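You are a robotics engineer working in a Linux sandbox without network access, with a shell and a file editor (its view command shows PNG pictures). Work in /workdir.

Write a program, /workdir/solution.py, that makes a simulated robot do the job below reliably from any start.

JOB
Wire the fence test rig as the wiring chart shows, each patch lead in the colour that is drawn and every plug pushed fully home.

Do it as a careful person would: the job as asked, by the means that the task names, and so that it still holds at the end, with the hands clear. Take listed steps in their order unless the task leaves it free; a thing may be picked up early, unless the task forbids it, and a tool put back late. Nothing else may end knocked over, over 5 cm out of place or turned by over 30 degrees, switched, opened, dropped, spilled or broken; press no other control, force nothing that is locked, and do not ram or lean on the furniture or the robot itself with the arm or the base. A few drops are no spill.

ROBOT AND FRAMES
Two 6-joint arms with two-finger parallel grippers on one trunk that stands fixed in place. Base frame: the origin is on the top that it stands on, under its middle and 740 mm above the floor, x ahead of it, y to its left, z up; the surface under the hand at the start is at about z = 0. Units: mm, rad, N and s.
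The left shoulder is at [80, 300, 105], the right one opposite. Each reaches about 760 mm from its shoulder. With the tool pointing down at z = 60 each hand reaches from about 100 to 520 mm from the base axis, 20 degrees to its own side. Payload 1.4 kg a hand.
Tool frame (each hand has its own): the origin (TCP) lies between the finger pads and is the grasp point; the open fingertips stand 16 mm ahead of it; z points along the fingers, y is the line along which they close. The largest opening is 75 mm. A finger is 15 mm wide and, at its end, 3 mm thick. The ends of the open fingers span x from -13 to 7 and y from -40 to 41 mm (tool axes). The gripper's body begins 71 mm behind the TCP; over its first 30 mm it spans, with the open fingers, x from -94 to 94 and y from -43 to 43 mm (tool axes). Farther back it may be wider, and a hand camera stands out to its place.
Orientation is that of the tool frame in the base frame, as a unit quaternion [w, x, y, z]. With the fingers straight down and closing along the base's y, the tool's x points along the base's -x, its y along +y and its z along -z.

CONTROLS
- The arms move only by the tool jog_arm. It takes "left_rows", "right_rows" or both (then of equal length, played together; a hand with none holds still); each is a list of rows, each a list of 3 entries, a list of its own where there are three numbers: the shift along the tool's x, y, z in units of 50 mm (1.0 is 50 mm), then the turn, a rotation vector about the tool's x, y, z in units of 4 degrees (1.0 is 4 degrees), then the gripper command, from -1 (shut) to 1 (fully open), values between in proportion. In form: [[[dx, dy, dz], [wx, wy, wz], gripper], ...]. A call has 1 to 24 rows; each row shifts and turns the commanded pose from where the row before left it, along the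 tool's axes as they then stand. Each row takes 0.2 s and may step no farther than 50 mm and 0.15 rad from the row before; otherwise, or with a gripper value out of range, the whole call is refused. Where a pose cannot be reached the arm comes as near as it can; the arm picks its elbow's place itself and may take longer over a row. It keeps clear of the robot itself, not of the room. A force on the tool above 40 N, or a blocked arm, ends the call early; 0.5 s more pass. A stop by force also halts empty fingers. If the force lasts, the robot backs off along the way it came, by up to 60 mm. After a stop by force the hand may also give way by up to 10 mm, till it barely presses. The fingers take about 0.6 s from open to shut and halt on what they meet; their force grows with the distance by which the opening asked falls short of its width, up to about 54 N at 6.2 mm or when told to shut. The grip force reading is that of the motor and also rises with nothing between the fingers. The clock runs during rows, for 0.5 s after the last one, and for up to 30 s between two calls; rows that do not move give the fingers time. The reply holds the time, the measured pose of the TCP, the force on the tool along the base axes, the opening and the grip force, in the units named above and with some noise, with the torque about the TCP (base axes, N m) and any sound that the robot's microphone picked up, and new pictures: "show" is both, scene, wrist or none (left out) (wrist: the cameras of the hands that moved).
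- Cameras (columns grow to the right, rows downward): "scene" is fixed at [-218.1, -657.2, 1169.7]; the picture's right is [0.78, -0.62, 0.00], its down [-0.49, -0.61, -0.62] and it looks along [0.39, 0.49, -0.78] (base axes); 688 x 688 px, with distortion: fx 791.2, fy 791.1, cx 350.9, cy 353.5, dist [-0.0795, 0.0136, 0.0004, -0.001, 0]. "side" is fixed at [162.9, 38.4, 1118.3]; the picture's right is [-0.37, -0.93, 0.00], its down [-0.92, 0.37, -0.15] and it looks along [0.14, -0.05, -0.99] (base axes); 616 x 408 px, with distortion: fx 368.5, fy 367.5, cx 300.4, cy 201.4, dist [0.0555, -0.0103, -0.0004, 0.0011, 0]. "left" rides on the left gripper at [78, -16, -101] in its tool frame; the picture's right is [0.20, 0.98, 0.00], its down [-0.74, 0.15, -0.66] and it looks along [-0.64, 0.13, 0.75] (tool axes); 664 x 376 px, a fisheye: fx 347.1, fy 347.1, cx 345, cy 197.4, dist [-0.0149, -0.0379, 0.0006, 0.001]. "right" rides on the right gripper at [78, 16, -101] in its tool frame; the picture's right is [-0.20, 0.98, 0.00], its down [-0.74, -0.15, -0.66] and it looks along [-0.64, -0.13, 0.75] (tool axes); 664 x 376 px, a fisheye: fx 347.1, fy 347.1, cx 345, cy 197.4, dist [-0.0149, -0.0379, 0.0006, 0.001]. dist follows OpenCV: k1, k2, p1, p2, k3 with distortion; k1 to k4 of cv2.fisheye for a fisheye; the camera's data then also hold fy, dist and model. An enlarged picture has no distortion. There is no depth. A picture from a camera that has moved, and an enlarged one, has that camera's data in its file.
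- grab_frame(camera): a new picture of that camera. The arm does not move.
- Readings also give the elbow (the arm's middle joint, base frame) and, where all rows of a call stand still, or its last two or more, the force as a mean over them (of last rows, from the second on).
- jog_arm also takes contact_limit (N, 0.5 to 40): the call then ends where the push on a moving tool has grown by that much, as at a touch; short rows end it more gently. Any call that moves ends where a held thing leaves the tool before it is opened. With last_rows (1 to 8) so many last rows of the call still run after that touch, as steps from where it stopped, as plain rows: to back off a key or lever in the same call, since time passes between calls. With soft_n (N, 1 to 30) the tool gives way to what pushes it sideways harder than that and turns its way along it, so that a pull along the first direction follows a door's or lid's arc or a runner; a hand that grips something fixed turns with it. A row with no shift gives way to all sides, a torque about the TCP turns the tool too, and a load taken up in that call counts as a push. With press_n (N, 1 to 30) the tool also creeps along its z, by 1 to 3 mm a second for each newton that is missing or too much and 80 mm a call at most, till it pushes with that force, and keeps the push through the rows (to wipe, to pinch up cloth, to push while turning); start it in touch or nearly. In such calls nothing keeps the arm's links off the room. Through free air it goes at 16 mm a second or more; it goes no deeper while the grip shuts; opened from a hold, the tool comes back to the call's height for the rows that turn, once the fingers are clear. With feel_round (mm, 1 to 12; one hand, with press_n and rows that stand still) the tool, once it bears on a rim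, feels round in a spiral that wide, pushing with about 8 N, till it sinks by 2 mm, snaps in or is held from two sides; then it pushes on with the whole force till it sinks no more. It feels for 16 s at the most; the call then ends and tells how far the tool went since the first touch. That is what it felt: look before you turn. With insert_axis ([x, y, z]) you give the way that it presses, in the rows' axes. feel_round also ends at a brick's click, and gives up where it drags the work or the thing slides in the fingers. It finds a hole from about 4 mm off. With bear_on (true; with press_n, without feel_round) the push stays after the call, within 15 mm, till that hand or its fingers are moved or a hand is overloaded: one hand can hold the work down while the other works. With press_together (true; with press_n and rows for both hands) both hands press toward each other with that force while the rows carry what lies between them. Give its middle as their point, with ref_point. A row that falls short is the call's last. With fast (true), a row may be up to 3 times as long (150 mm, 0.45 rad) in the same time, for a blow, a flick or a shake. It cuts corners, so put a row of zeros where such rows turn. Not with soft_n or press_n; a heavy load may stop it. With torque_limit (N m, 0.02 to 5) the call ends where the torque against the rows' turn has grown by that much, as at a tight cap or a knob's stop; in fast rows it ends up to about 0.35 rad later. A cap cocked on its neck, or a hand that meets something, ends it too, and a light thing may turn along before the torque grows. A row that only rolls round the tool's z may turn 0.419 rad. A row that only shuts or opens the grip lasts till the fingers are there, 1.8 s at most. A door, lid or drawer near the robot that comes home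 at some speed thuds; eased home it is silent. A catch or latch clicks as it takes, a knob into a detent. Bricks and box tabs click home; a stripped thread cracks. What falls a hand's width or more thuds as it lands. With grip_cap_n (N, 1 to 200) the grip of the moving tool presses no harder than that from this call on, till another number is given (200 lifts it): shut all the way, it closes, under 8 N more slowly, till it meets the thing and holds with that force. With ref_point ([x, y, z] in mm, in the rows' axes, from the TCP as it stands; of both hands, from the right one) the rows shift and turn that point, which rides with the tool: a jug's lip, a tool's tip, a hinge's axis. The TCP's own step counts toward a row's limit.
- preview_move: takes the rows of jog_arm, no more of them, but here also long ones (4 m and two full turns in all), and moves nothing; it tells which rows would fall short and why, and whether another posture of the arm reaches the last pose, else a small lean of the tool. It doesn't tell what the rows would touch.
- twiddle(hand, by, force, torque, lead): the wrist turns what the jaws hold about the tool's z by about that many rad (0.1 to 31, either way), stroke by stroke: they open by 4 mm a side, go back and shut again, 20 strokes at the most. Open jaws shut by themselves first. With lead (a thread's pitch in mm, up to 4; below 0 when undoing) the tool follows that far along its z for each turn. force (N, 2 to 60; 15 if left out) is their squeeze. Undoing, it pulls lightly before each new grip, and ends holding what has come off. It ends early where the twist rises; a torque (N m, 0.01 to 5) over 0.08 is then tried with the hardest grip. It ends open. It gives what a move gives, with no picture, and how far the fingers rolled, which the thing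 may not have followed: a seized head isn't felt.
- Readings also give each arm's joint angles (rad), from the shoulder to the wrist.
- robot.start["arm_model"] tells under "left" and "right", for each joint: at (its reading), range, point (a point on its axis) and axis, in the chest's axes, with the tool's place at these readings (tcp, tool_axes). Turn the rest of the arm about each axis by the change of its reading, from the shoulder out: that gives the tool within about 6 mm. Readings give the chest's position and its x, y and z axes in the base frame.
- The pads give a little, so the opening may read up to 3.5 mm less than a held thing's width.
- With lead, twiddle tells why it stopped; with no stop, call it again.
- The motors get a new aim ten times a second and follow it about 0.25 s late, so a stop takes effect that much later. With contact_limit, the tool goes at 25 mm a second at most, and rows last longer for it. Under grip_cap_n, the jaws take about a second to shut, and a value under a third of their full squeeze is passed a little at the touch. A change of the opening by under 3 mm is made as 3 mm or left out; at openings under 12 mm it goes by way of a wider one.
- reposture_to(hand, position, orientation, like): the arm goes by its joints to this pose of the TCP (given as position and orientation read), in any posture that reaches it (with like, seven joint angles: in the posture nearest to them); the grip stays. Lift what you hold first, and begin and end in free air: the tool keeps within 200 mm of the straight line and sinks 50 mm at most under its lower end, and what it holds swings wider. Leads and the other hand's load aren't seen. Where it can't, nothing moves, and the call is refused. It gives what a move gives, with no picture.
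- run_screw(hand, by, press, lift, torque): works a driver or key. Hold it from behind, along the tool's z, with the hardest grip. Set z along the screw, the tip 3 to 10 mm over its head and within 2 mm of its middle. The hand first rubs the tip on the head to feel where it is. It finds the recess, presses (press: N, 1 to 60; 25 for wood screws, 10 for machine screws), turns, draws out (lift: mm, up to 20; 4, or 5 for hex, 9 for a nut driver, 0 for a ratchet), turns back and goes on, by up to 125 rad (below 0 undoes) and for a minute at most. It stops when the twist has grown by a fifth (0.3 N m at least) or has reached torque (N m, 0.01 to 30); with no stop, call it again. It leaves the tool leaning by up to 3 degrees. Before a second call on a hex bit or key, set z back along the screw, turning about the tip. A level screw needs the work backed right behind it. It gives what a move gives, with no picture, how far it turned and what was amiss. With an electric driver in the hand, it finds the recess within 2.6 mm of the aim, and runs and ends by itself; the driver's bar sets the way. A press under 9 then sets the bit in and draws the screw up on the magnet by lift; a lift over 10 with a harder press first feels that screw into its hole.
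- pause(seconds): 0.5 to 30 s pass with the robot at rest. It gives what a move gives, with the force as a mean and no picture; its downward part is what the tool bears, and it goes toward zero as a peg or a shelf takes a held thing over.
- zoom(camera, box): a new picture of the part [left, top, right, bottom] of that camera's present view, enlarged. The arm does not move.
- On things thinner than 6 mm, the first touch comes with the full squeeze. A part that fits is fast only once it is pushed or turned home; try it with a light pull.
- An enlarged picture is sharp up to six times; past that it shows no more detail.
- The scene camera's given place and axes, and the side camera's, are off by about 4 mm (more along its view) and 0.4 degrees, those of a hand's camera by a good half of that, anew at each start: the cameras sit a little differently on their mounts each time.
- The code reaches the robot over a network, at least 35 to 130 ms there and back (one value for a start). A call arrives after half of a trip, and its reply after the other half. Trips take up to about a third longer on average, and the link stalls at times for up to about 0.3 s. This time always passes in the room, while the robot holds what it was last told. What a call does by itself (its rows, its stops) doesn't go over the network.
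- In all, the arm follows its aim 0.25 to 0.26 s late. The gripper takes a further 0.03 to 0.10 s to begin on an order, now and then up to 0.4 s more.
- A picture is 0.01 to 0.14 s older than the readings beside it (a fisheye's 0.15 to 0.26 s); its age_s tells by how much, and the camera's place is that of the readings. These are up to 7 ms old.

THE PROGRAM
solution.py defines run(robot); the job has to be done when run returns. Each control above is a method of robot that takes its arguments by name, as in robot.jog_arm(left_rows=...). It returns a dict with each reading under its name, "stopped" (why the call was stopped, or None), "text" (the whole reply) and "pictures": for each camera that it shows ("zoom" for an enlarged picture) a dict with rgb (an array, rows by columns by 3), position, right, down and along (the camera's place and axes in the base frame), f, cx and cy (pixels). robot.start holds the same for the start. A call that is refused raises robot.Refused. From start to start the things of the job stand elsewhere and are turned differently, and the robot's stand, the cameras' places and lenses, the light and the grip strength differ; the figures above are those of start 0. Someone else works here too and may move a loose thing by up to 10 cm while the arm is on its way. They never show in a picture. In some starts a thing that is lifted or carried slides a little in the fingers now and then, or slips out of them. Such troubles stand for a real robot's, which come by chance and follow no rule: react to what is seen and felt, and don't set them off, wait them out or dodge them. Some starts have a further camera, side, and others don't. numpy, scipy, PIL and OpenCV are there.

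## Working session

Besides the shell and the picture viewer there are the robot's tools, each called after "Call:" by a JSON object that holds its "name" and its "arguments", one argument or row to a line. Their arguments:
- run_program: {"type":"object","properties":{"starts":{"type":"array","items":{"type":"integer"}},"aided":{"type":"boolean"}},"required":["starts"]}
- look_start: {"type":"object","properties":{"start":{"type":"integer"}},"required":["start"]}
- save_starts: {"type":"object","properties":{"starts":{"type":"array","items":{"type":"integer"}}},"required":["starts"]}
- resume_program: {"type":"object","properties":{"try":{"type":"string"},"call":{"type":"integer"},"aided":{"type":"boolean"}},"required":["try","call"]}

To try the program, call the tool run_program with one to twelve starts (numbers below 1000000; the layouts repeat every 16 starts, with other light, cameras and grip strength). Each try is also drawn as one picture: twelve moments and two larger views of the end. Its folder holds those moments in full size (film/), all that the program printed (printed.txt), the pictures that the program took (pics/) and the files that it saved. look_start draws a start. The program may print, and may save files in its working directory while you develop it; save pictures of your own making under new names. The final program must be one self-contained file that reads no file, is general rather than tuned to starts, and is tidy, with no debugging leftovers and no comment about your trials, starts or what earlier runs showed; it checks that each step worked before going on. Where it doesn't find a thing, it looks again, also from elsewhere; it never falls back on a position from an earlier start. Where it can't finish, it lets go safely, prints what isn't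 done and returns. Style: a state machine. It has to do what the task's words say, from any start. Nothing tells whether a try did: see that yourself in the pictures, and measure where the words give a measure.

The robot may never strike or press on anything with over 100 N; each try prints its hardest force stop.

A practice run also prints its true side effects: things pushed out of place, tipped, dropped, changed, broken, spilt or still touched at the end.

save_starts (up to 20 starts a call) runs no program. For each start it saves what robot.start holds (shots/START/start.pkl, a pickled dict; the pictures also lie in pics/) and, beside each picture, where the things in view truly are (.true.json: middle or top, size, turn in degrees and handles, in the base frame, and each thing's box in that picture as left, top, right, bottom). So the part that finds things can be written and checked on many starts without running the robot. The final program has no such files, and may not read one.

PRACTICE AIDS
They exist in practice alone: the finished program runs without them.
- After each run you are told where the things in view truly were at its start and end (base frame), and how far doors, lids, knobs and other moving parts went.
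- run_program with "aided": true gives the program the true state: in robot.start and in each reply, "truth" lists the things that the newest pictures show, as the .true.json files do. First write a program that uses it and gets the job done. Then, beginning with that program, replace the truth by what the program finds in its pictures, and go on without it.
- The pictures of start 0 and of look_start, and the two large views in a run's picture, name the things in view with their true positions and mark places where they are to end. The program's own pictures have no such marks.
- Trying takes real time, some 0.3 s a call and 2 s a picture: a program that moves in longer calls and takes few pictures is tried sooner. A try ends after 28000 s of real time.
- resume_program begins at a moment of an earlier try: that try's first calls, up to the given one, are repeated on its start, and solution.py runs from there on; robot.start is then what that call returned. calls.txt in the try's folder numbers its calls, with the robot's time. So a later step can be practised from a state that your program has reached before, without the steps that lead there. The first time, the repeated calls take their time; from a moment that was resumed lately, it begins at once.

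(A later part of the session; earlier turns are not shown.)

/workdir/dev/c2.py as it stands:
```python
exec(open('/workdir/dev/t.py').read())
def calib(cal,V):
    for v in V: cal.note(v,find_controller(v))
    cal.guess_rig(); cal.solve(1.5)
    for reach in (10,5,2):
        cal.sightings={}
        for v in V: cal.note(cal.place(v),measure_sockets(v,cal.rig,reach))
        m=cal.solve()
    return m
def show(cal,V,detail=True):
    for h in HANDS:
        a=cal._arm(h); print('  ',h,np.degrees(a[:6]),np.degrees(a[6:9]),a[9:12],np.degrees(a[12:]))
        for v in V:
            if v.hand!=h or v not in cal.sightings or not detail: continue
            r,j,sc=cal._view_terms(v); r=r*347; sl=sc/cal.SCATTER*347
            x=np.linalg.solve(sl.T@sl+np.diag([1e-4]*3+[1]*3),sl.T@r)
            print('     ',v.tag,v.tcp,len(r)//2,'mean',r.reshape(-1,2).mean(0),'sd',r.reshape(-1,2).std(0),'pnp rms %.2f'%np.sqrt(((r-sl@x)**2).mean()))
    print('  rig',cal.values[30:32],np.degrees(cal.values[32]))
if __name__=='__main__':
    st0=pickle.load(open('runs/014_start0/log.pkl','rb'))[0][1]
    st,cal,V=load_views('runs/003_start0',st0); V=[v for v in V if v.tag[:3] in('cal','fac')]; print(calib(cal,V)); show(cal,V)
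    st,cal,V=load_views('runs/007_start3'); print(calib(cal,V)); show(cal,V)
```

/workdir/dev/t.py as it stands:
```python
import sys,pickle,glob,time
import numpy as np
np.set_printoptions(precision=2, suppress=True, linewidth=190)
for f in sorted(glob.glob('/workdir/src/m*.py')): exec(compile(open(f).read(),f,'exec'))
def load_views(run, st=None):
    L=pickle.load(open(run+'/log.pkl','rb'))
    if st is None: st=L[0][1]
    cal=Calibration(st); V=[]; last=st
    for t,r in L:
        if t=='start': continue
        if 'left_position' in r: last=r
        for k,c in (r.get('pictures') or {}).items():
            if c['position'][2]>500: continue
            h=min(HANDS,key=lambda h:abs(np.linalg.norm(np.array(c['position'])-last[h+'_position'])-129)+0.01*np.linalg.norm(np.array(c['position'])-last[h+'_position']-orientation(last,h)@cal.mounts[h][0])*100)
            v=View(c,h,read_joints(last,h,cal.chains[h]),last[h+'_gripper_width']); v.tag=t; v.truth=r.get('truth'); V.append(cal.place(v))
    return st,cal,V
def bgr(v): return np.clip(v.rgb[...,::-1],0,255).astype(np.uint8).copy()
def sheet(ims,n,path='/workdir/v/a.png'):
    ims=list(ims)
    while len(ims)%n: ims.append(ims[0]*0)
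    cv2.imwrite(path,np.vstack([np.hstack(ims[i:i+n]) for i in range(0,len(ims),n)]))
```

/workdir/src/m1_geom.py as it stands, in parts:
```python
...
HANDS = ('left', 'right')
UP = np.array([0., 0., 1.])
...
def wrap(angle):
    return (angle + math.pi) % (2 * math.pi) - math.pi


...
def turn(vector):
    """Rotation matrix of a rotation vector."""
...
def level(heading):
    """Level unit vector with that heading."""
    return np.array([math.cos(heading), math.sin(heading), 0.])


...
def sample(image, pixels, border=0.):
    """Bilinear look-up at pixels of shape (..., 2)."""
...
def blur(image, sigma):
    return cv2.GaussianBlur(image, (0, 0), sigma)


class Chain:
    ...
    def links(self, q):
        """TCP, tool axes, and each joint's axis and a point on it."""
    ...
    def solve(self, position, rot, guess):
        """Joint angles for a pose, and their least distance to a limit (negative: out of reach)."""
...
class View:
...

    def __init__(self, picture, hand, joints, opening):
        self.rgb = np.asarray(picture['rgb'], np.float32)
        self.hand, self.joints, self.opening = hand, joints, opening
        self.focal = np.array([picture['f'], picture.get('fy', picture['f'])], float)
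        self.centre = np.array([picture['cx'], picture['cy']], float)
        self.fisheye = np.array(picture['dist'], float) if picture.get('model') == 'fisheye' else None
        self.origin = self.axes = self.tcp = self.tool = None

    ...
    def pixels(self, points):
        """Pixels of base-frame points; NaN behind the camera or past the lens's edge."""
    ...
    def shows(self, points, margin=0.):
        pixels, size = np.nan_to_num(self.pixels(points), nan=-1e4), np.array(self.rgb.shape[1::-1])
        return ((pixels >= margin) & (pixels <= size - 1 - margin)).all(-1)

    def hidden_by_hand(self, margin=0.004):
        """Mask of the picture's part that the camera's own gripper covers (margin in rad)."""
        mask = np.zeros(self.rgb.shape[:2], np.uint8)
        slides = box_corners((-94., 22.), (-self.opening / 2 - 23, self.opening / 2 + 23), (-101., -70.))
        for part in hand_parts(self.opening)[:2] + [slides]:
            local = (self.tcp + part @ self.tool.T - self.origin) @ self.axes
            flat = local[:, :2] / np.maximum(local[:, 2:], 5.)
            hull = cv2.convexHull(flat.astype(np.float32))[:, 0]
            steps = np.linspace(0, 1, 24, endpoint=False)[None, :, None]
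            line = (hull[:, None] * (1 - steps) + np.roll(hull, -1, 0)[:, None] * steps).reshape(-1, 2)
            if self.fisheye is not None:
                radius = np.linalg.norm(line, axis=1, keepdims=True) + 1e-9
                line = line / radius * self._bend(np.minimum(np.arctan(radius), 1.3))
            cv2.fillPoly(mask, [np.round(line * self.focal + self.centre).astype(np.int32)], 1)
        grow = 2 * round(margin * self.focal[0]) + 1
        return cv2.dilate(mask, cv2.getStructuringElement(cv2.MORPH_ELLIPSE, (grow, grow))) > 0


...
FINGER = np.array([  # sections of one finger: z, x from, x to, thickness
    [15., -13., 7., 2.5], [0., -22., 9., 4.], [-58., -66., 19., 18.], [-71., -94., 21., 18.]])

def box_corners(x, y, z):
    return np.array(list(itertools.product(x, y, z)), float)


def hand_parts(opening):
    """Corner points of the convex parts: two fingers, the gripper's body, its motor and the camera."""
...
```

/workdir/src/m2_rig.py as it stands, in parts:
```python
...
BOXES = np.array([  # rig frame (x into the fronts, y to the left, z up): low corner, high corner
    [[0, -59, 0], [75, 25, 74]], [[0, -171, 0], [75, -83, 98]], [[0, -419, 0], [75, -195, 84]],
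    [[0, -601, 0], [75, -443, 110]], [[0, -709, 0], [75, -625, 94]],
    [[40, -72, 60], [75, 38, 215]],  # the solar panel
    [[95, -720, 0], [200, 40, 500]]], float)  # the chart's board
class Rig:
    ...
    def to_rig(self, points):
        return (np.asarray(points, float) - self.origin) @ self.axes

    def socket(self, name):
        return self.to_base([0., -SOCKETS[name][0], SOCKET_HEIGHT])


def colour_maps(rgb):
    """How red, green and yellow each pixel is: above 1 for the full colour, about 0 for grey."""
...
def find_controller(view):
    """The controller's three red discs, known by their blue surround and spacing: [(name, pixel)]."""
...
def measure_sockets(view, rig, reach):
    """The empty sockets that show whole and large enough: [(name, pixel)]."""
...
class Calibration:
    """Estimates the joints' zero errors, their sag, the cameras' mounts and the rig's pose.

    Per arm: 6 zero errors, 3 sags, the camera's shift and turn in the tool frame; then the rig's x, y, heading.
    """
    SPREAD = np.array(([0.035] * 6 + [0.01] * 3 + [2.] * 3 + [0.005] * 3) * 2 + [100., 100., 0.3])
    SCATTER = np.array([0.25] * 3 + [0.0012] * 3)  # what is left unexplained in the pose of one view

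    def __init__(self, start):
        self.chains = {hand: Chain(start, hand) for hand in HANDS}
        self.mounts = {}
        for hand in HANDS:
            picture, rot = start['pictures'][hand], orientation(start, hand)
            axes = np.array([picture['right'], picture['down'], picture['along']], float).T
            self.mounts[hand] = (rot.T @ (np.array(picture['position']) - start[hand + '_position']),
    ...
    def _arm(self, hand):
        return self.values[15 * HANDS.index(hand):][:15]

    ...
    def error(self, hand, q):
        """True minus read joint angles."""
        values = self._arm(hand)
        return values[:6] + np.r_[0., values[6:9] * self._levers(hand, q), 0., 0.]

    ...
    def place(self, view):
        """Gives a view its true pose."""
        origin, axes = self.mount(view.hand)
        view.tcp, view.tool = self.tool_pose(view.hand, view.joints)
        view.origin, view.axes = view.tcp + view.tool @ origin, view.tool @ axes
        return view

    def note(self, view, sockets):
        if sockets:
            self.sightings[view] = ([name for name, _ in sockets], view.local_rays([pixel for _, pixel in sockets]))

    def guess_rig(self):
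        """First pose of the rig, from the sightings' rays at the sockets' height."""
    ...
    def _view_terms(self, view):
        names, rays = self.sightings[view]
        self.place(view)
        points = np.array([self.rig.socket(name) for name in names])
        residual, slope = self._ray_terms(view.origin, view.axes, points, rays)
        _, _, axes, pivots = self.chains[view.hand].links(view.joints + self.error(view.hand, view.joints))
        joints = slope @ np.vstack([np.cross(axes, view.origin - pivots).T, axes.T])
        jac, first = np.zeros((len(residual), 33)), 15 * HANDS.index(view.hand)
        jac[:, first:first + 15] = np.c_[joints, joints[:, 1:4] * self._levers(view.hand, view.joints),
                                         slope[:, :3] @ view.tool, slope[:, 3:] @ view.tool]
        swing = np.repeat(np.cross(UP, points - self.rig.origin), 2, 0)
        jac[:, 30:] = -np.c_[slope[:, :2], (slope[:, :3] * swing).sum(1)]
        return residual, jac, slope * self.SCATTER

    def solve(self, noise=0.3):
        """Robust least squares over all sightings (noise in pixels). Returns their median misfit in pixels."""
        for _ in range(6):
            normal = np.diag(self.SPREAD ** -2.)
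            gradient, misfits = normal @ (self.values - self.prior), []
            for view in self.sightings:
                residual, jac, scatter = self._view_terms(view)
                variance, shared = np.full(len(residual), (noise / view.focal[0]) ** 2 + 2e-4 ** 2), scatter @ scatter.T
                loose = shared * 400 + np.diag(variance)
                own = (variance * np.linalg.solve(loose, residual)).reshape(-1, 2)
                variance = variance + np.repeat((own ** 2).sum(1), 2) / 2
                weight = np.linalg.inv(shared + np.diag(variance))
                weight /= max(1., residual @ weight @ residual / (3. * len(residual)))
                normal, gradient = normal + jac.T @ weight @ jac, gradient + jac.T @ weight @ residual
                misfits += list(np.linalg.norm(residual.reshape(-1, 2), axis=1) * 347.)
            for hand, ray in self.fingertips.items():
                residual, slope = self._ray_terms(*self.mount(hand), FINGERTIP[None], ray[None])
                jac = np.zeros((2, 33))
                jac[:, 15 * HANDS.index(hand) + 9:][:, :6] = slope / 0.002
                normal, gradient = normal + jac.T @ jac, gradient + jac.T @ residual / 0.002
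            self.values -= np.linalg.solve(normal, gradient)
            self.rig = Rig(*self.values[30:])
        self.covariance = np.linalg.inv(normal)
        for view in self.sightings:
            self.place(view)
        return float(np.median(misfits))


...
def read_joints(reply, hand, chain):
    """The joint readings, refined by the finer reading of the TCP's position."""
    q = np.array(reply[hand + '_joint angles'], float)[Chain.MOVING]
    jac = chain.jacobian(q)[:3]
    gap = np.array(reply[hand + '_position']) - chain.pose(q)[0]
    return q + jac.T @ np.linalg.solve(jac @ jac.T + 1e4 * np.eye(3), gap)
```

```bash
cd /workdir && python3 - <<'EOF'
s=open('src/m1_geom.py').read()
s=s.replace("self.centre = np.array([picture['cx'], picture['cy']], float)","self.centre = np.array([picture['cx'], picture['cy']], float) - 0.5")
s=s.replace("""    def __init__(self, picture, hand, joints, opening):
        self.rgb = np.asarray(picture['rgb'], np.float32)
        self.hand, self.joints, self.opening = hand, joints, opening""","""    def __init__(self, picture, hand, postures, opening):
        self.rgb = np.asarray(picture['rgb'], np.float32)
        self.hand, self.postures, self.joints, self.opening = hand, postures, postures[hand], opening""")
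s=s.replace("""        slides = box_corners((-94., 22.), (-self.opening / 2 - 23, self.opening / 2 + 23), (-101., -70.))
        for part in hand_parts(self.opening)[:2] + [slides]:""","""        half = self.opening / 2
        parts = [np.vstack([box_corners((x0, x1), (side * half, side * (half + thick)), (z,))
                            for z, x0, x1, thick in FINGER[k:k + 2]]) for side in (-1, 1) for k in range(3)]
        parts.append(box_corners((-94., 22.), (-max(half + 22, 34), max(half + 22, 34)), (-101., -69.)))
        for part in parts:""")
s=s.replace("[0., -22., 9., 4.], [-58., -66., 19., 18.], [-71., -94., 21., 18.]])","[0., -22., 9., 4.], [-56., -64., 19., 21.], [-71., -94., 21., 21.]])")
open('src/m1_geom.py','w').write(s)
s=open('src/m2_rig.py').read()
s=s.replace("SPREAD = np.array(([0.035] * 6 + [0.01] * 3 + [2.] * 3 + [0.005] * 3) * 2 + [100., 100., 0.3])","SPREAD = np.array(([0.025] * 6 + [0.004] * 3 + [2.2] * 3 + [0.003] * 3) * 2 + [100., 100., 0.3])")
s=s.replace("SCATTER = np.array([0.25] * 3 + [0.0012] * 3)  # what is left unexplained in the pose of one view","PLAY = np.array([0.0022, 0.0014, 0.001, 0.0024, 0.0018, 0.0024])  # of each joint, from view to view")
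s=s.replace("return residual, jac, slope * self.SCATTER","return residual, jac, joints * self.PLAY")
s=s.replace("def solve(self, noise=0.3):","def solve(self, noise=0.15):").replace("+ 2e-4 ** 2","+ 1e-4 ** 2")
open('src/m2_rig.py','w').write(s)
s=open('dev/t.py').read()
s=s.replace("read_joints(last,h,cal.chains[h]),","{k:read_joints(last,k,cal.chains[k]) for k in HANDS},")
s+='''
def calib(cal,V):
    for v in V: cal.note(v,find_controller(v))
    cal.guess_rig(); cal.solve(1.5)
    for reach in (10,5,2):
        cal.sightings={}
        for v in V: cal.note(cal.place(v),measure_sockets(v,cal.rig,reach))
        m=cal.solve()
    for v in V: cal.place(v)
    return m
def showcal(cal):
    for h in HANDS:
        a=cal._arm(h); print('  ',h,np.degrees(a[:6]),np.degrees(a[6:9]),a[9:12],np.degrees(a[12:15]))
    print('  rig',cal.rig.origin,np.degrees(cal.rig.heading))
def top_image(b,plugs=(),leads=()):
    im=np.clip(b.rgb[...,::-1]*150,0,255).astype(np.uint8).copy(); im[b.quality==0]=(60,0,60)
    P=lambda p: tuple(int(round(x)) for x in Bench.cell(np.asarray(p)[:2]))
    for l in leads:
        for p in l: cv2.circle(im,P(p),1,(255,255,255),-1)
    for p in plugs:
        cv2.arrowedLine(im,P(p.position),P(p.position+30*level(p.heading)),(255,255,0),1); cv2.putText(im,'%.2f'%p.score,P(p.position+[38,12,0]),0,0.35,(255,255,255),1)
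    return im
'''
open('dev/t.py','w').write(s)
EOF
cat > src/m3_bench.py <<'EOF'


# ---------------------------------------------------------------- the bench and the leads on it

COLOURS = ('red', 'black', 'green', 'yellow')
PLUG_RADIUS, BODY_HALF, PIN_END, RELIEF_END = 7.5, 13.5, 28.5, 21.5  # from the middle of the plug's body
REST_HEIGHT = 6.9  # of a plug's axis when it lies on the bench
CABLE_LENGTH = 330.


class Plug:
    """A plug's pose: the middle of its body, and axes whose first one points along the pin."""

    def __init__(self, colour, position, axes, score=0.):
        self.colour, self.position, self.axes, self.score = colour, np.asarray(position, float), axes, score

    @property
    def heading(self):
        return math.atan2(self.axes[1, 0], self.axes[0, 0])

    def at(self, along):
        return self.position + along * self.axes[:, 0]


def arm_capsules(calibration, hand, q):
    """An arm as capsules (end, end, radius): pedestal, upper arm, forearm, wrist, gripper, camera."""
    tcp, tool, _, points = calibration.chains[hand].links(q + calibration.error(hand, q))
    return [(points[0] * [1, 1, 0], points[1], 62.), (points[1], points[2], 52.), (points[2], points[3], 48.),
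            (points[3], points[5], 55.), (points[5], tcp + tool @ [-35, 0, -70], 75.),
            (tcp + tool @ [-35, 0, -70], tcp, 45.), (tcp + tool @ [-20, 0, -115], tcp + tool @ [90, 0, -110], 35.)]


def segment_gap(a0, a1, b0, b1):
    """Least distance between segments (broadcasts over leading axes)."""
    u, v, w = a1 - a0, b1 - b0, a0 - b0
    uu, uv, vv, uw, vw = [(p * q).sum(-1) for p, q in ((u, u), (u, v), (v, v), (u, w), (v, w))]
    s = np.clip((uv * vw - vv * uw) / np.maximum(uu * vv - uv * uv, 1e-6), 0, 1)
    t = np.clip((uv * s + vw) / np.maximum(vv, 1e-6), 0, 1)
    s = np.clip((uv * t - uw) / np.maximum(uu, 1e-6), 0, 1)
    return np.linalg.norm(w + s[..., None] * u - t[..., None] * v, axis=-1)


def sight_blocked(calibration, view, points):
    """Whether a box or an arm (the camera's own hand aside) stands between a view and these points."""
    rig, blocked = calibration.rig, np.zeros(points.shape[:-1], bool)
    origin = rig.to_rig(view.origin)
    rays = rig.to_rig(points) - origin + 1e-9
    for low, high in BOXES:
        near, far = (low - 3 - origin) / rays, (high + 3 - origin) / rays
        blocked |= np.minimum(near, far).max(-1) < np.minimum(np.maximum(near, far).min(-1), 1.)
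    for hand in HANDS:
        for a, b, radius in arm_capsules(calibration, hand, view.postures[hand])[:3 if hand == view.hand else None]:
            blocked |= segment_gap(view.origin, points, a, b) < radius
    return blocked


def likeness(rgb):
    """How much each pixel looks like each colour of lead, from 0 to 1; rgb is 1 for the bare bench."""
    tints = colour_maps(rgb * 140.)
    maps = {colour: np.clip((tint - 0.2) / 0.6, 0, 1) for colour, tint in tints.items()}
    maps['red'] = maps['red'] * (1 - np.clip(tints['yellow'] - 0.4, 0, 1))
    maps['black'] = np.clip((0.74 - rgb.max(-1)) / 0.26, 0, 1) * (1 - np.maximum.reduce(list(maps.values())))
    return maps


class Bench:
    """The bench from above at 1 mm a cell, pieced together from views; the robot is at the bottom."""
    FAR, LEFT, SHAPE, HEIGHT = 560., 620., (512, 1240), 5.

    def __init__(self, calibration):
        self.calibration = calibration
        self.rgb = np.ones(self.SHAPE + (3,), np.float32)
        self.quality = np.zeros(self.SHAPE, np.float32)
        self.maps = likeness(self.rgb)

    @classmethod
    def cell(cls, points):
        return np.stack([cls.LEFT - points[..., 1], cls.FAR - points[..., 0]], -1)

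    @classmethod
    def grid(cls, step=1):
        rows, columns = np.mgrid[:cls.SHAPE[0] // step, :cls.SHAPE[1] // step] * step + (step - 1) / 2
        return np.stack([cls.FAR - rows, cls.LEFT - columns, np.full(rows.shape, cls.HEIGHT)], -1)

    def worth(self, view, step=4):
        """How well a view shows each coarse cell: 0 where hidden, more for near and steep."""
        points = self.grid(step)
        rays = points - view.origin
        distance = np.linalg.norm(rays, axis=-1)
        steepness = -rays[..., 2] / distance
        hidden = sample(view.hidden_by_hand(0.012).astype(np.float32), view.pixels(points), 1.) > 0
        hidden |= sight_blocked(self.calibration, view, points) | (steepness < 0.42) | ~view.shows(points, 4)
        return np.where(hidden, 0., steepness ** 2 * 300. / distance).astype(np.float32)

    def add(self, view):
        quality = cv2.resize(self.worth(view), self.SHAPE[::-1], interpolation=cv2.INTER_NEAREST)
        valid = cv2.erode((quality > 0).astype(np.uint8), np.ones((3, 3), np.uint8))
        if valid.sum() < 5000:
            return
        rgb = sample(view.rgb, view.pixels(self.grid()))
        rgb /= np.median(rgb[valid > 0], 0)
        grey = cv2.resize(rgb.min(-1) * valid, None, fx=0.25, fy=0.25, interpolation=cv2.INTER_AREA)
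        light = blur(cv2.morphologyEx(grey, cv2.MORPH_CLOSE, np.ones((11, 11), np.uint8)), 1.)
        rgb /= np.maximum(cv2.resize(light, self.SHAPE[::-1]), 0.45)[..., None]
        inside = np.minimum(cv2.distanceTransform(valid, cv2.DIST_L2, 3), 25.) / 25.
        quality = blur(quality, 3.) * inside
        better = quality > self.quality
        self.rgb[better], self.quality[better] = rgb[better], quality[better]
        self.maps = likeness(self.rgb)

    def value(self, colour, points):
        return sample(self.maps[colour], self.cell(points))

    def seen(self, points):
        return sample(self.quality, self.cell(points)) > 0

    def plugs(self, colour):
        """The plugs of one colour that lie about or stick in the sockets."""
        def patch(along, across):
            return np.array(list(itertools.product(along, across)), float)

        parts = [(patch(np.arange(-11, 12, 2), (-5, -2.5, 0, 2.5, 5)), 1.),  # body
                 (patch(np.arange(-28, -15, 2), (-1.5, 0, 1.5)), 0.35),  # strain relief and cable
                 (patch(np.arange(-10, 11, 4), (-12, 12)), -0.3),  # beside the body
                 (patch((-21, -19, 19, 21), (-7, 7)), -0.3),  # off its corners
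                 (patch((19, 21, 23, 26, 29, 32, 35), (-3, 0, 3)), -0.25)]  # round the bare pin
        thick = cv2.distanceTransform((blur(self.maps[colour], 1.) > 0.5).astype(np.uint8), cv2.DIST_L2, 5)
        rows, columns = np.nonzero((thick[::2, ::2] > 4.2) & (cv2.dilate(thick, np.ones((31, 31)))[::2, ::2] < 17))
        if not len(rows):
            return []
        places = np.stack([self.FAR - 2. * rows, self.LEFT - 2. * columns], 1)
        headings = np.radians(np.arange(0, 360, 7.5))
        spin = np.stack([np.stack([np.cos(headings), np.sin(headings)], 1),
                         np.stack([-np.sin(headings), np.cos(headings)], 1)], 1)

        def rate(at):
            return sum(weight * self.value(colour, at[:, None, None] + part @ spin).mean(-1) for part, weight in parts)

        scores = np.vstack([rate(places[k:k + 200]) for k in range(0, len(places), 200)])
        found = []
        while scores.max() > 0.8 and len(found) < 16:
            index, way = np.unravel_index(scores.argmax(), scores.shape)
            near = (np.linalg.norm(places - places[index], axis=1) < 5)[:, None] & (
                np.abs(wrap(headings - headings[way])) < 0.3)
            weights = np.exp((scores - scores.max()) / 0.02) * near
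            heading = np.angle((weights.sum(0) * np.exp(1j * headings)).sum())
            middle = weights.sum(1) @ places / weights.sum()
            found.append(Plug(colour, np.r_[middle, REST_HEIGHT], turn(UP * heading), float(scores.max())))
            local = (places - middle) @ spin[way].T
            scores[(np.abs(local[:, 0]) < 24) & (np.abs(local[:, 1]) < 11)] = 0
        return found

    def trace(self, colour, start, heading, goals, step=5., beam=400):
        """Follows a cable from a point. For each goal (point, heading on arrival) gives (cost, path) or None."""
        others = np.maximum.reduce([self.maps[c] for c in COLOURS if c != colour])
        width = cv2.distanceTransform((self.maps[colour] > 0.5).astype(np.uint8), cv2.DIST_L2, 3)
        price = 1 - np.clip(blur(self.maps[colour], 1.) * 1.25, 0, 1) + 0.04 * np.clip(width - 4, 0, 5)
        price = np.minimum(price, 1 - 0.65 * cv2.dilate(others, np.ones((3, 3))))
        price = np.where(self.quality > 0, price, 0.3).astype(np.float32) * 2.5
        bends = np.radians([-24, -16, -10, -5, 0, 5, 10, 16, 24])
        paths, angle, bend = np.array(start, float)[None, None, :2], np.array([heading]), np.zeros(1)
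        cost, results = np.zeros(1), [None] * len(goals)
        for count in range(1, int(1.2 * CABLE_LENGTH / step)):
            parent, choice = np.divmod(np.arange(len(cost) * len(bends)), len(bends))
            angle, smooth = angle[parent] + bends[choice], bend[parent]
            move = step * np.stack([np.cos(angle), np.sin(angle)], 1)
            ends = paths[parent, -1] + move
            cost = (cost[parent] + 2. * bends[choice] ** 2 + 4. * (bends[choice] - smooth) ** 2
                    + (sample(price, self.cell(ends), 1.) + sample(price, self.cell(ends - move / 2), 1.)) / 2)
            order = np.argsort(cost)
            state = np.round(np.c_[ends / 3., angle / 0.2]).astype(np.int64)[order] @ [1 << 24, 1 << 12, 1]
            keep = order[np.sort(np.unique(state, return_index=True)[1])[:beam]]
            paths = np.concatenate([paths[parent[keep]], ends[keep, None]], 1)
            angle, cost, bend = angle[keep], cost[keep], (0.6 * smooth + 0.4 * bends[choice])[keep]
            for index, (point, arrival) in enumerate(goals):
                gap, skewed = np.linalg.norm(paths[:, -1] - point[:2], axis=1), np.abs(wrap(angle - arrival))
                total = cost + (gap / 4) ** 2 + (skewed / 0.4) ** 2 + ((count * step - CABLE_LENGTH) / 22) ** 2
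                best = total.argmin()
                if gap[best] < 14 and (results[index] is None or total[best] < results[index][0]):
                    results[index] = (float(total[best]), paths[best])
        return results
EOF
cat > dev/b1.py <<'EOF'
exec(open('/workdir/dev/t.py').read())
ims=[]
for s in (3,7,11,13):
    st,cal,V=load_views('runs/007_start%d'%s); print(s,calib(cal,V)); showcal(cal)
    t0=time.time(); b=Bench(cal)
    for v in V:
        if v.tag.startswith('map'): b.add(v)
    t1=time.time(); plugs=[p for c in COLOURS for p in b.plugs(c)]; t2=time.time(); leads=[]
    for p in plugs:
        o=[k for k in plugs if k.colour==p.colour and k is not p]
        r=b.trace(p.colour,p.at(-RELIEF_END),p.heading+math.pi,[(k.at(-RELIEF_END),k.heading) for k in o])
        r=sorted([x for x in r if x],key=lambda x:x[0]); print('    ',p.colour,p.position,'%.2f'%p.score,[(round(x[0],1),5*len(x[1])-5) for x in r])
        if r: leads.append(r[0][1])
    print('  times',t1-t0,t2-t1,time.time()-t2)
    for t in st['truth']:
        if 'plug' in t['name']:
            p=min(plugs,key=lambda p:np.linalg.norm(p.at(3.5)-t['centre'])); print('    err',t['centre'],p.at(3.5)-t['centre'],'%.1f'%(np.degrees(wrap(p.heading-np.radians(t['yaw']+90)))))
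    ims.append(top_image(b,plugs,leads))
sheet(ims[:2],1); sheet(ims[2:],1,'v/b.png')
EOF
python3 dev/b1.py > /tmp/b1.txt; grep -v '^    ' /tmp/b1.txt; sed -n 5,35p /tmp/b1.txt
```

```text
3 0.9378315638606565
   left [-1.03  0.13 -0.5  -0.55 -0.5   1.05] [0.13 0.08 0.03] [ 5.81 -1.1  -7.15] [-0.03 -0.18 -0.01]
   right [ 0.71 -0.05 -0.37 -2.81 -0.68 -4.25] [0.35 0.06 0.1 ] [ 1.   -1.18 -4.67] [ 0.14  0.01 -0.04]
  rig [475.94 366.05   0.  ] 0.7727062414714635
  times 4.105820178985596 0.24521255493164062 2.0210957527160645
7 0.9984466381444761
   left [ 0.33  0.17 -0.14  2.41  0.62 -2.23] [0.17 0.06 0.18] [ 1.03 -2.24 -4.31] [ 0.1  -0.2   0.06]
   right [ 0.54  0.54 -0.48  2.84  0.74 -2.04] [0.18 0.03 0.09] [-1.22  2.65 -1.76] [ 0.22  0.01 -0.07]
  rig [413.   413.22   0.  ] -0.055537865253425224
  times 4.053450107574463 0.28214383125305176 2.1286001205444336
11 0.8408227856470364
   left [-1.9   0.5   0.3   6.99  1.78 -0.54] [0.15 0.03 0.24] [ 0.63 -3.22  2.67] [-0.24  0.11  0.05]
   right [ 3.37  0.08 -0.27  0.17  0.73 -0.48] [0.23 0.07 0.06] [ 1.64  1.86 -5.76] [-0.01 -0.17 -0.03]
  rig [445.11 233.16   0.  ] 3.0572649950866326
  times 3.9438769817352295 0.27782106399536133 2.570861339569092
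13 0.8410954445515029
   left [ 0.48  0.29 -0.36  0.95 -1.25  0.96] [0.25 0.04 0.11] [ 4.36  1.72 -6.68] [-0.05 -0.18 -0.04]
   right [-1.49  0.52 -0.06  2.8  -1.95  0.73] [0.24 0.08 0.12] [-1.32 -3.38 -5.28] [-0.15 -0.14  0.05]
  rig [419.23 206.68   0.  ] -0.897258329608517
  times 3.9230217933654785 0.2823679447174072 2.4014415740966797
     red [ 291.81 -182.11    6.9 ] 1.35 []
     red [ 297.46 -131.68    6.9 ] 1.35 []
     red [361.92 304.64   6.9 ] 1.34 [(4.3, 355)]
     red [436.17  40.55   6.9 ] 1.33 [(3.3, 355)]
     red [435.77  90.73   6.9 ] 1.33 [(4.0, 355)]
     red [371.21 256.28   6.9 ] 1.31 [(3.9, 350)]
     black [339.4  28.4   6.9] 1.34 [(10.2, 355)]
     black [380.32 209.69   6.9 ] 1.34 [(4.3, 355)]
     black [376.32 158.93   6.9 ] 1.33 [(4.6, 355)]
     black [457.69 474.16   6.9 ] 1.32 [(4.9, 360)]
     black [486.33 433.29   6.9 ] 1.31 [(4.4, 360)]
     black [343.41  80.92   6.9 ] 1.28 [(9.4, 355)]
     black [ 397.6  -610.56    6.9 ] 0.92 []
     green [ 341.58 -285.72    6.9 ] 1.34 [(3.3, 355)]
     green [ 368.85 -328.09    6.9 ] 1.31 [(3.5, 355)]
     yellow [ 408.37 -146.28    6.9 ] 1.34 [(5.6, 350)]
     yellow [ 382.88 -102.74    6.9 ] 1.32 [(4.8, 350)]
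  times 4.105820178985596 0.24521255493164062 2.0210957527160645
    err [361.0, 303.0, 7.0] [ 4.37  2.22 -0.1 ] 0.6
    err [369.0, 254.0, 7.0] [ 5.69  2.63 -0.1 ] -0.2
    err [456.0, 471.0, 7.0] [ 4.47  5.29 -0.1 ] 1.5
    err [485.0, 430.0, 7.0] [ 4.11  5.41 -0.1 ] 1.3
    err [429.0, 86.0, 7.0] [10.27  4.75 -0.1 ] 0.4
    err [429.0, 36.0, 7.0] [10.67  4.61 -0.1 ] 1.0
    err [376.0, 204.0, 7.0] [ 7.79  5.25 -0.1 ] -0.4
    err [371.0, 154.0, 7.0] [ 8.81  4.69 -0.1 ] 0.0
    err [289.0, -132.0, 7.0] [11.93 -0.07 -0.1 ] 0.5
    err [283.0, -182.0, 7.0] [12.28 -0.55 -0.1 ] -0.2
7 0.9984466381444761
   left [ 0.33  0.17 -0.14  2.41  0.62 -2.23] [0.17 0.06 0.18] [ 1.03 -2.24 -4.31] [ 0.1  -0.2   0.06]
   right [ 0.54  0.54 -0.48  2.84  0.74 -2.04] [0.18 0.03 0.09] [-1.22  2.65 -1.76] [ 0.22  0.01 -0.07]
```

View /workdir/v/a.png

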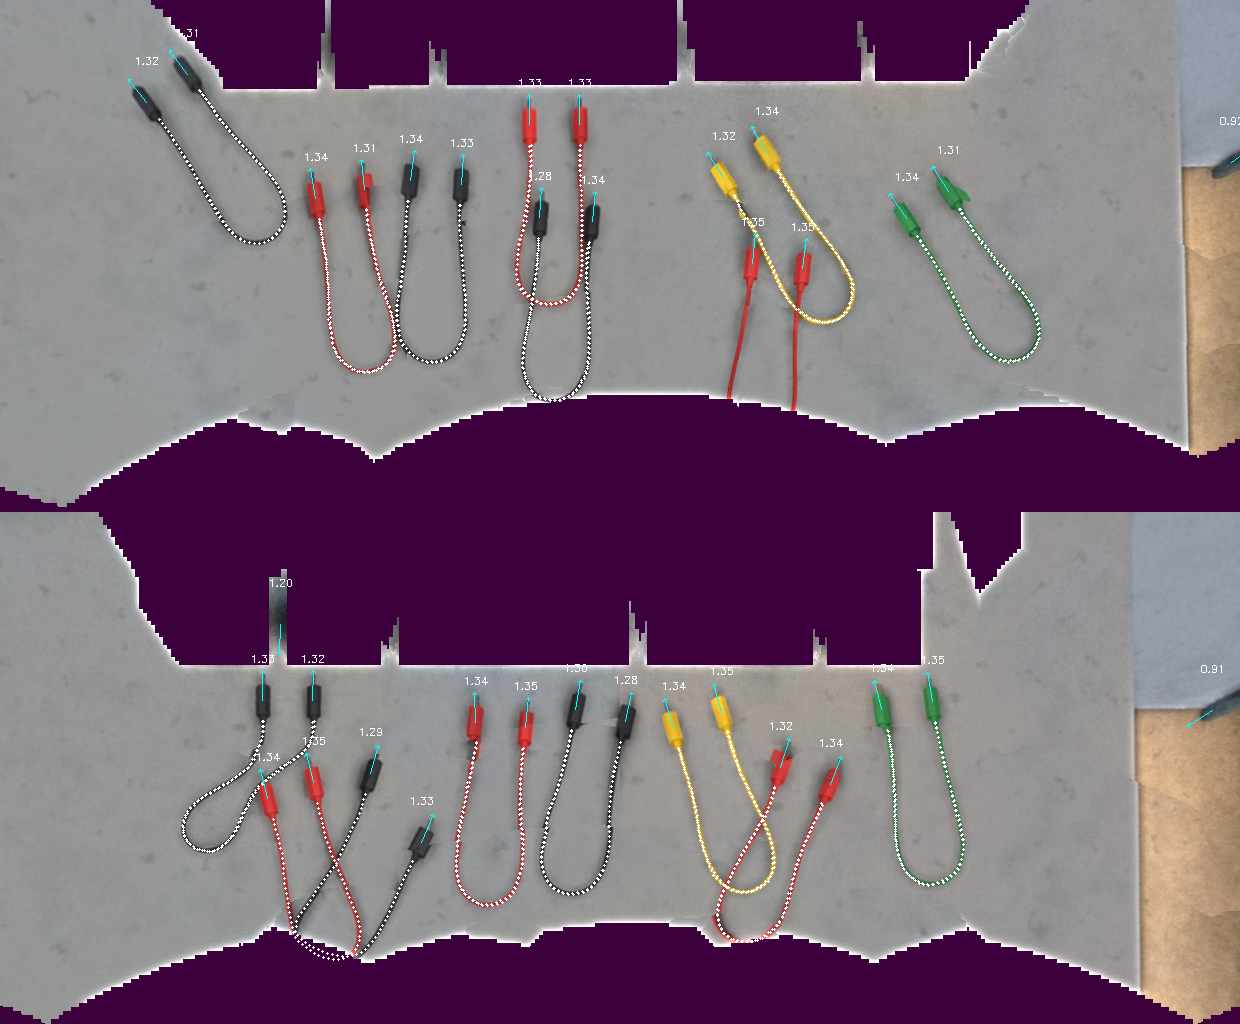

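View /workdir/v/b.png

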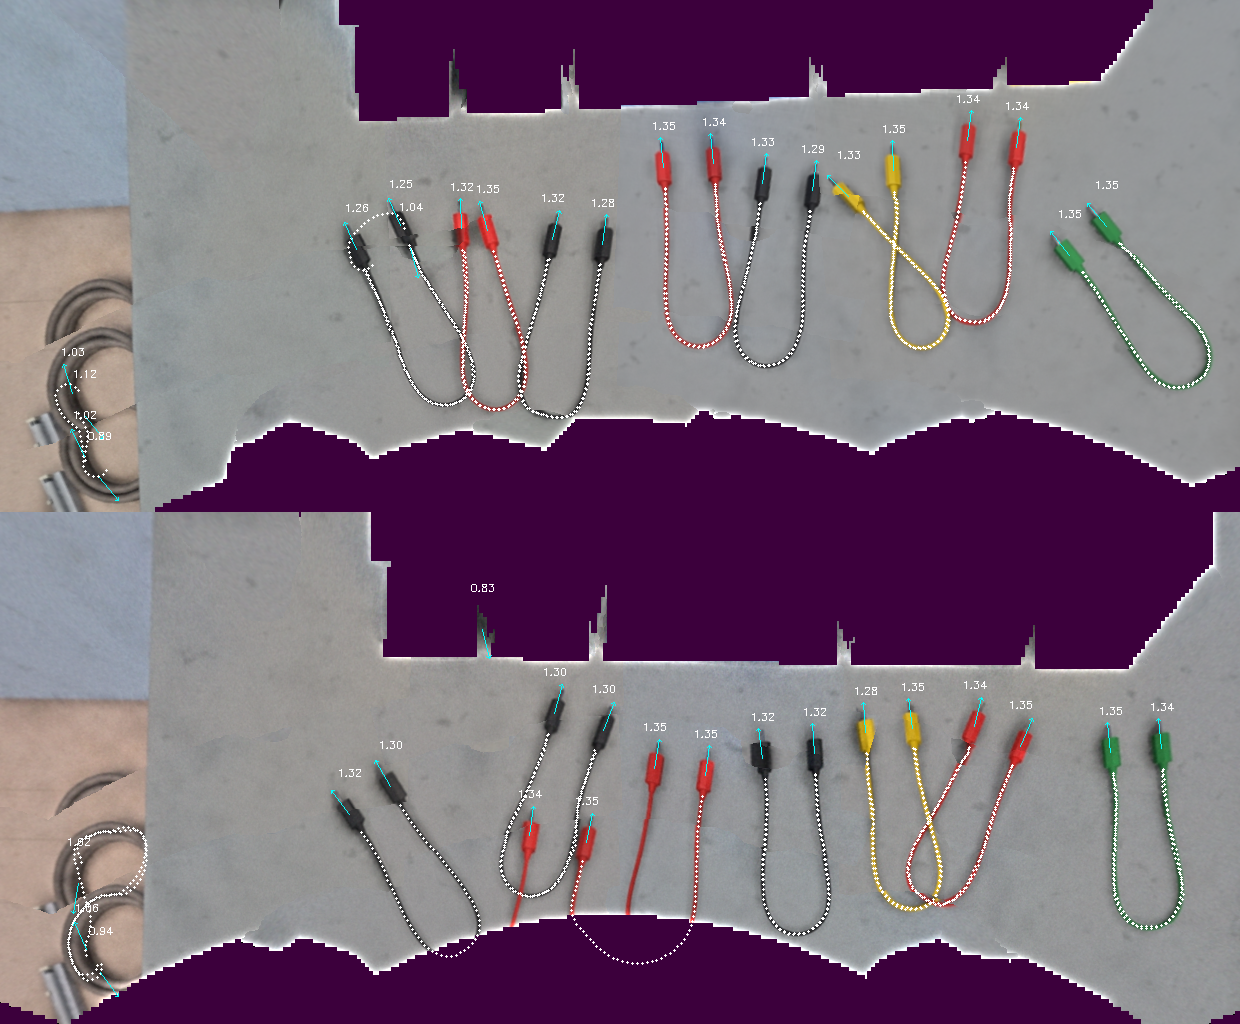

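```bash
cd /workdir && grep -E '^[0-9]|err' /tmp/b1.txt | sed -n 12,50p
```

```text
7 0.9984466381444761
    err [286.0, 351.0, 7.0] [-8.92  2.67 -0.1 ] 0.8
    err [302.0, 306.0, 8.0] [-8.49  1.89 -1.1 ] 0.7
    err [383.0, 356.0, 7.0] [-7.26  1.87 -0.1 ] -0.0
    err [383.0, 306.0, 7.0] [-7.83  1.58 -0.1 ] -0.2
    err [364.0, 141.0, 7.0] [-10.35   3.89  -0.1 ] 8.6
    err [358.0, 92.0, 7.0] [-9.45  2.28 -0.1 ] 0.5
    err [310.0, 249.0, 7.0] [-8.08  0.32 -0.1 ] 1.4
    err [245.0, 193.0, 8.0] [-11.49   4.52  -1.1 ] 3.1
    err [319.0, -162.0, 8.0] [-10.53   0.5   -1.1 ] 2.0
    err [302.0, -210.0, 7.0] [-10.37  -1.02  -0.1 ] 1.4
11 0.8408227856470364
    err [357.0, 144.0, 7.0] [-23.94 -10.49  -0.1 ] 13.2
    err [354.0, 118.0, 7.0] [-20.94  15.51  -0.1 ] 2.2
    err [342.0, 250.0, 7.0] [ -4.23 -28.75  -0.1 ] 1.2
    err [361.0, 204.0, 7.0] [-23.23  17.25  -0.1 ] 2.2
    err [408.0, -60.0, 7.0] [-11.73  17.62  -0.1 ] 4.0
    err [409.0, -110.0, 7.0] [-8.38 17.44 -0.1 ] 3.6
    err [341.0, 54.0, 7.0] [-16.84  13.4   -0.1 ] 0.1
    err [335.0, 4.0, 8.0] [-15.06  13.62  -1.1 ] 3.3
    err [418.0, -367.0, 7.0] [ 5.27 19.14 -0.1 ] 2.6
    err [409.0, -415.0, 7.0] [ 7.32 18.16 -0.1 ] 2.3
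13 0.8410954445515029
    err [245.0, 94.0, 8.0] [-5.01 -3.91 -1.1 ] 0.4
    err [238.0, 39.0, 7.0] [-4.83 -5.38 -0.1 ] -2.2
    err [265.0, 275.0, 7.0] [-4.37 -1.82 -0.1 ] 2.3
    err [292.0, 233.0, 7.0] [-3.18 -1.3  -0.1 ] -2.9
    err [314.0, -32.0, 7.0] [-6.77 -2.86 -0.1 ] -1.0
    err [307.0, -82.0, 7.0] [-6.49 -3.06 -0.1 ] -0.7
    err [365.0, 69.0, 7.0] [-2.91 -3.7  -0.1 ] 2.9
    err [349.0, 21.0, 7.0] [-3.78 -4.82 -0.1 ] -2.9
    err [360.0, -350.0, 7.0] [-10.77  -4.77  -0.1 ] 8.0
    err [342.0, -396.0, 7.0] [-12.33  -5.49  -0.1 ] -0.5
```

```bash
cd /workdir && cat > dev/c5.py <<'EOF'
exec(open('/workdir/dev/t.py').read())
st,cal,V=load_views('runs/007_start11'); print(calib(cal,V)); showcal(cal); ims=[]
for v in V:
    if v.hand!='left': continue
    im=bgr(v)
    for n in SOCKETS:
        p=v.pixels(cal.rig.socket(n))
        if np.isfinite(p).all(): cv2.circle(im,tuple(int(round(x)) for x in p),3,(0,255,255) if v in cal.sightings and n in cal.sightings[v][0] else (255,0,255),-1)
    if v in cal.sightings:
        r=cal._view_terms(v)[0]*347; print(v.tag,v.tcp,len(r)//2,r.reshape(-1,2).mean(0),r.reshape(-1,2).std(0))
    ims.append(cv2.resize(im[::-1,::-1],(498,376)))
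sheet(ims,4)
EOF
python3 dev/c5.py; grep left runs/007_start11/printed.txt | cut -c1-150
```

```text
0.8408227856470364
   left [-1.9   0.5   0.3   6.99  1.78 -0.54] [0.15 0.03 0.24] [ 0.63 -3.22  2.67] [-0.24  0.11  0.05]
   right [ 3.37  0.08 -0.27  0.17  0.73 -0.48] [0.23 0.07 0.06] [ 1.64  1.86 -5.76] [-0.01 -0.17 -0.03]
  rig [445.11 233.16   0.  ] 3.0572649950866326
cal_left [190.89 309.87 200.4 ] 1 [-1.02  0.63] [0. 0.]
cal_left [255.05 238.24  47.15] 3 [ 1.99 -0.66] [0.09 0.05]
cal_left [277.6  143.47 100.69] 4 [-0.79  0.74] [0.03 0.14]
map_left [181.06 148.6  151.18] 6 [-1.34 -2.15] [0.05 0.25]
map_left [254.9  147.61 162.37] 6 [-0.18 -0.11] [0.06 0.08]
map_left [342.28 140.77 177.9 ] 6 [-1.24  1.69] [0.22 0.15]
map_left [317.97 359.   176.36] 3 [-0.48  1.07] [0.12 0.05]
map_left [240.47 355.23 163.53] 3 [ 1.33 -0.93] [0.06 0.17]
map_left [157.54 350.09 150.97] 3 [0.91 0.01] [0.07 0.23]
up left t 1.4 cmd [270 300 170] err [-0.3 -0.4  3.2] rot [-0.15  0.66 -0.49] F [1.4, 1.3, 1.4] w 74.9 0.1 None
move left t 2.5 cmd [220 300 210] err [ 0.9  0.4 -1.6] rot [-0.48  0.4  -0.46] F [0.7, 0.4, -2.2] w 74.9 0.0 None
move left t 4.1 cmd [290 370 110] err [0.2 1.3 3.3] rot [ 0.57 -0.46  0.26] F [-0.4, -1.4, 0.9] w 74.9 0.1 None
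move left t 5.8 cmd [280 220  60] err [-0.8 -2.7  4.6] rot [-0.73 -0.2   0.18] F [-2.0, -1.4, 1.5] w 74.9 0.0 None
move left t 7.4 cmd [290 110 110] err [-0.8 -0.4  0.7] rot [-0.51 -0.06  0.08] F [0.2, 1.9, -1.7] w 74.9 0.0 None
move left t 9.5 cmd [270 150 160] err [-1.   0.1  0.4] rot [ 0.18 -0.06 -0.52] F [-2.4, 1.1, -2.4] w 74.9 0.1 None
move left t 11.6 cmd [190 120 150] err [ 3.1 -0.6 -0.5] rot [ 0.   -0.23  0.69] F [0.8, -0.1, 0.0] w 0.0 41.8 None
move left t 12.8 cmd [270 120 160] err [ 0.8 -0.5  1. ] rot [-0.46 -0.92 -0.11] F [-2.3, 2.2, -2.3] w 0.0 41.8 None
move left t 14.3 cmd [350 120 180] err [10.1 -8.6  1.9] rot [-2.06 -3.25 -0.14] F [-3.9, 2.2, -3.7] w 0.0 41.2 None
move left t 16.3 cmd [350 350 180] err [ 0.1 -0.5 -3.3] rot [ 0.24  0.55 -0.1 ] F [0.6, -0.3, -0.8] w 0.0 41.5 None
move left t 17.6 cmd [270 350 160] err [ 1.8 -0.7 -1.2] rot [-0.34  0.23 -0.34] F [1.6, -0.4, 2.3] w 0.0 41.9 None
move left t 18.8 cmd [190 350 145] err [-1.3 -0.5  0.2] rot [-0.34  0.57 -0.46] F [1.5, 1.2, 1.2] w 0.0 41.5 None
```

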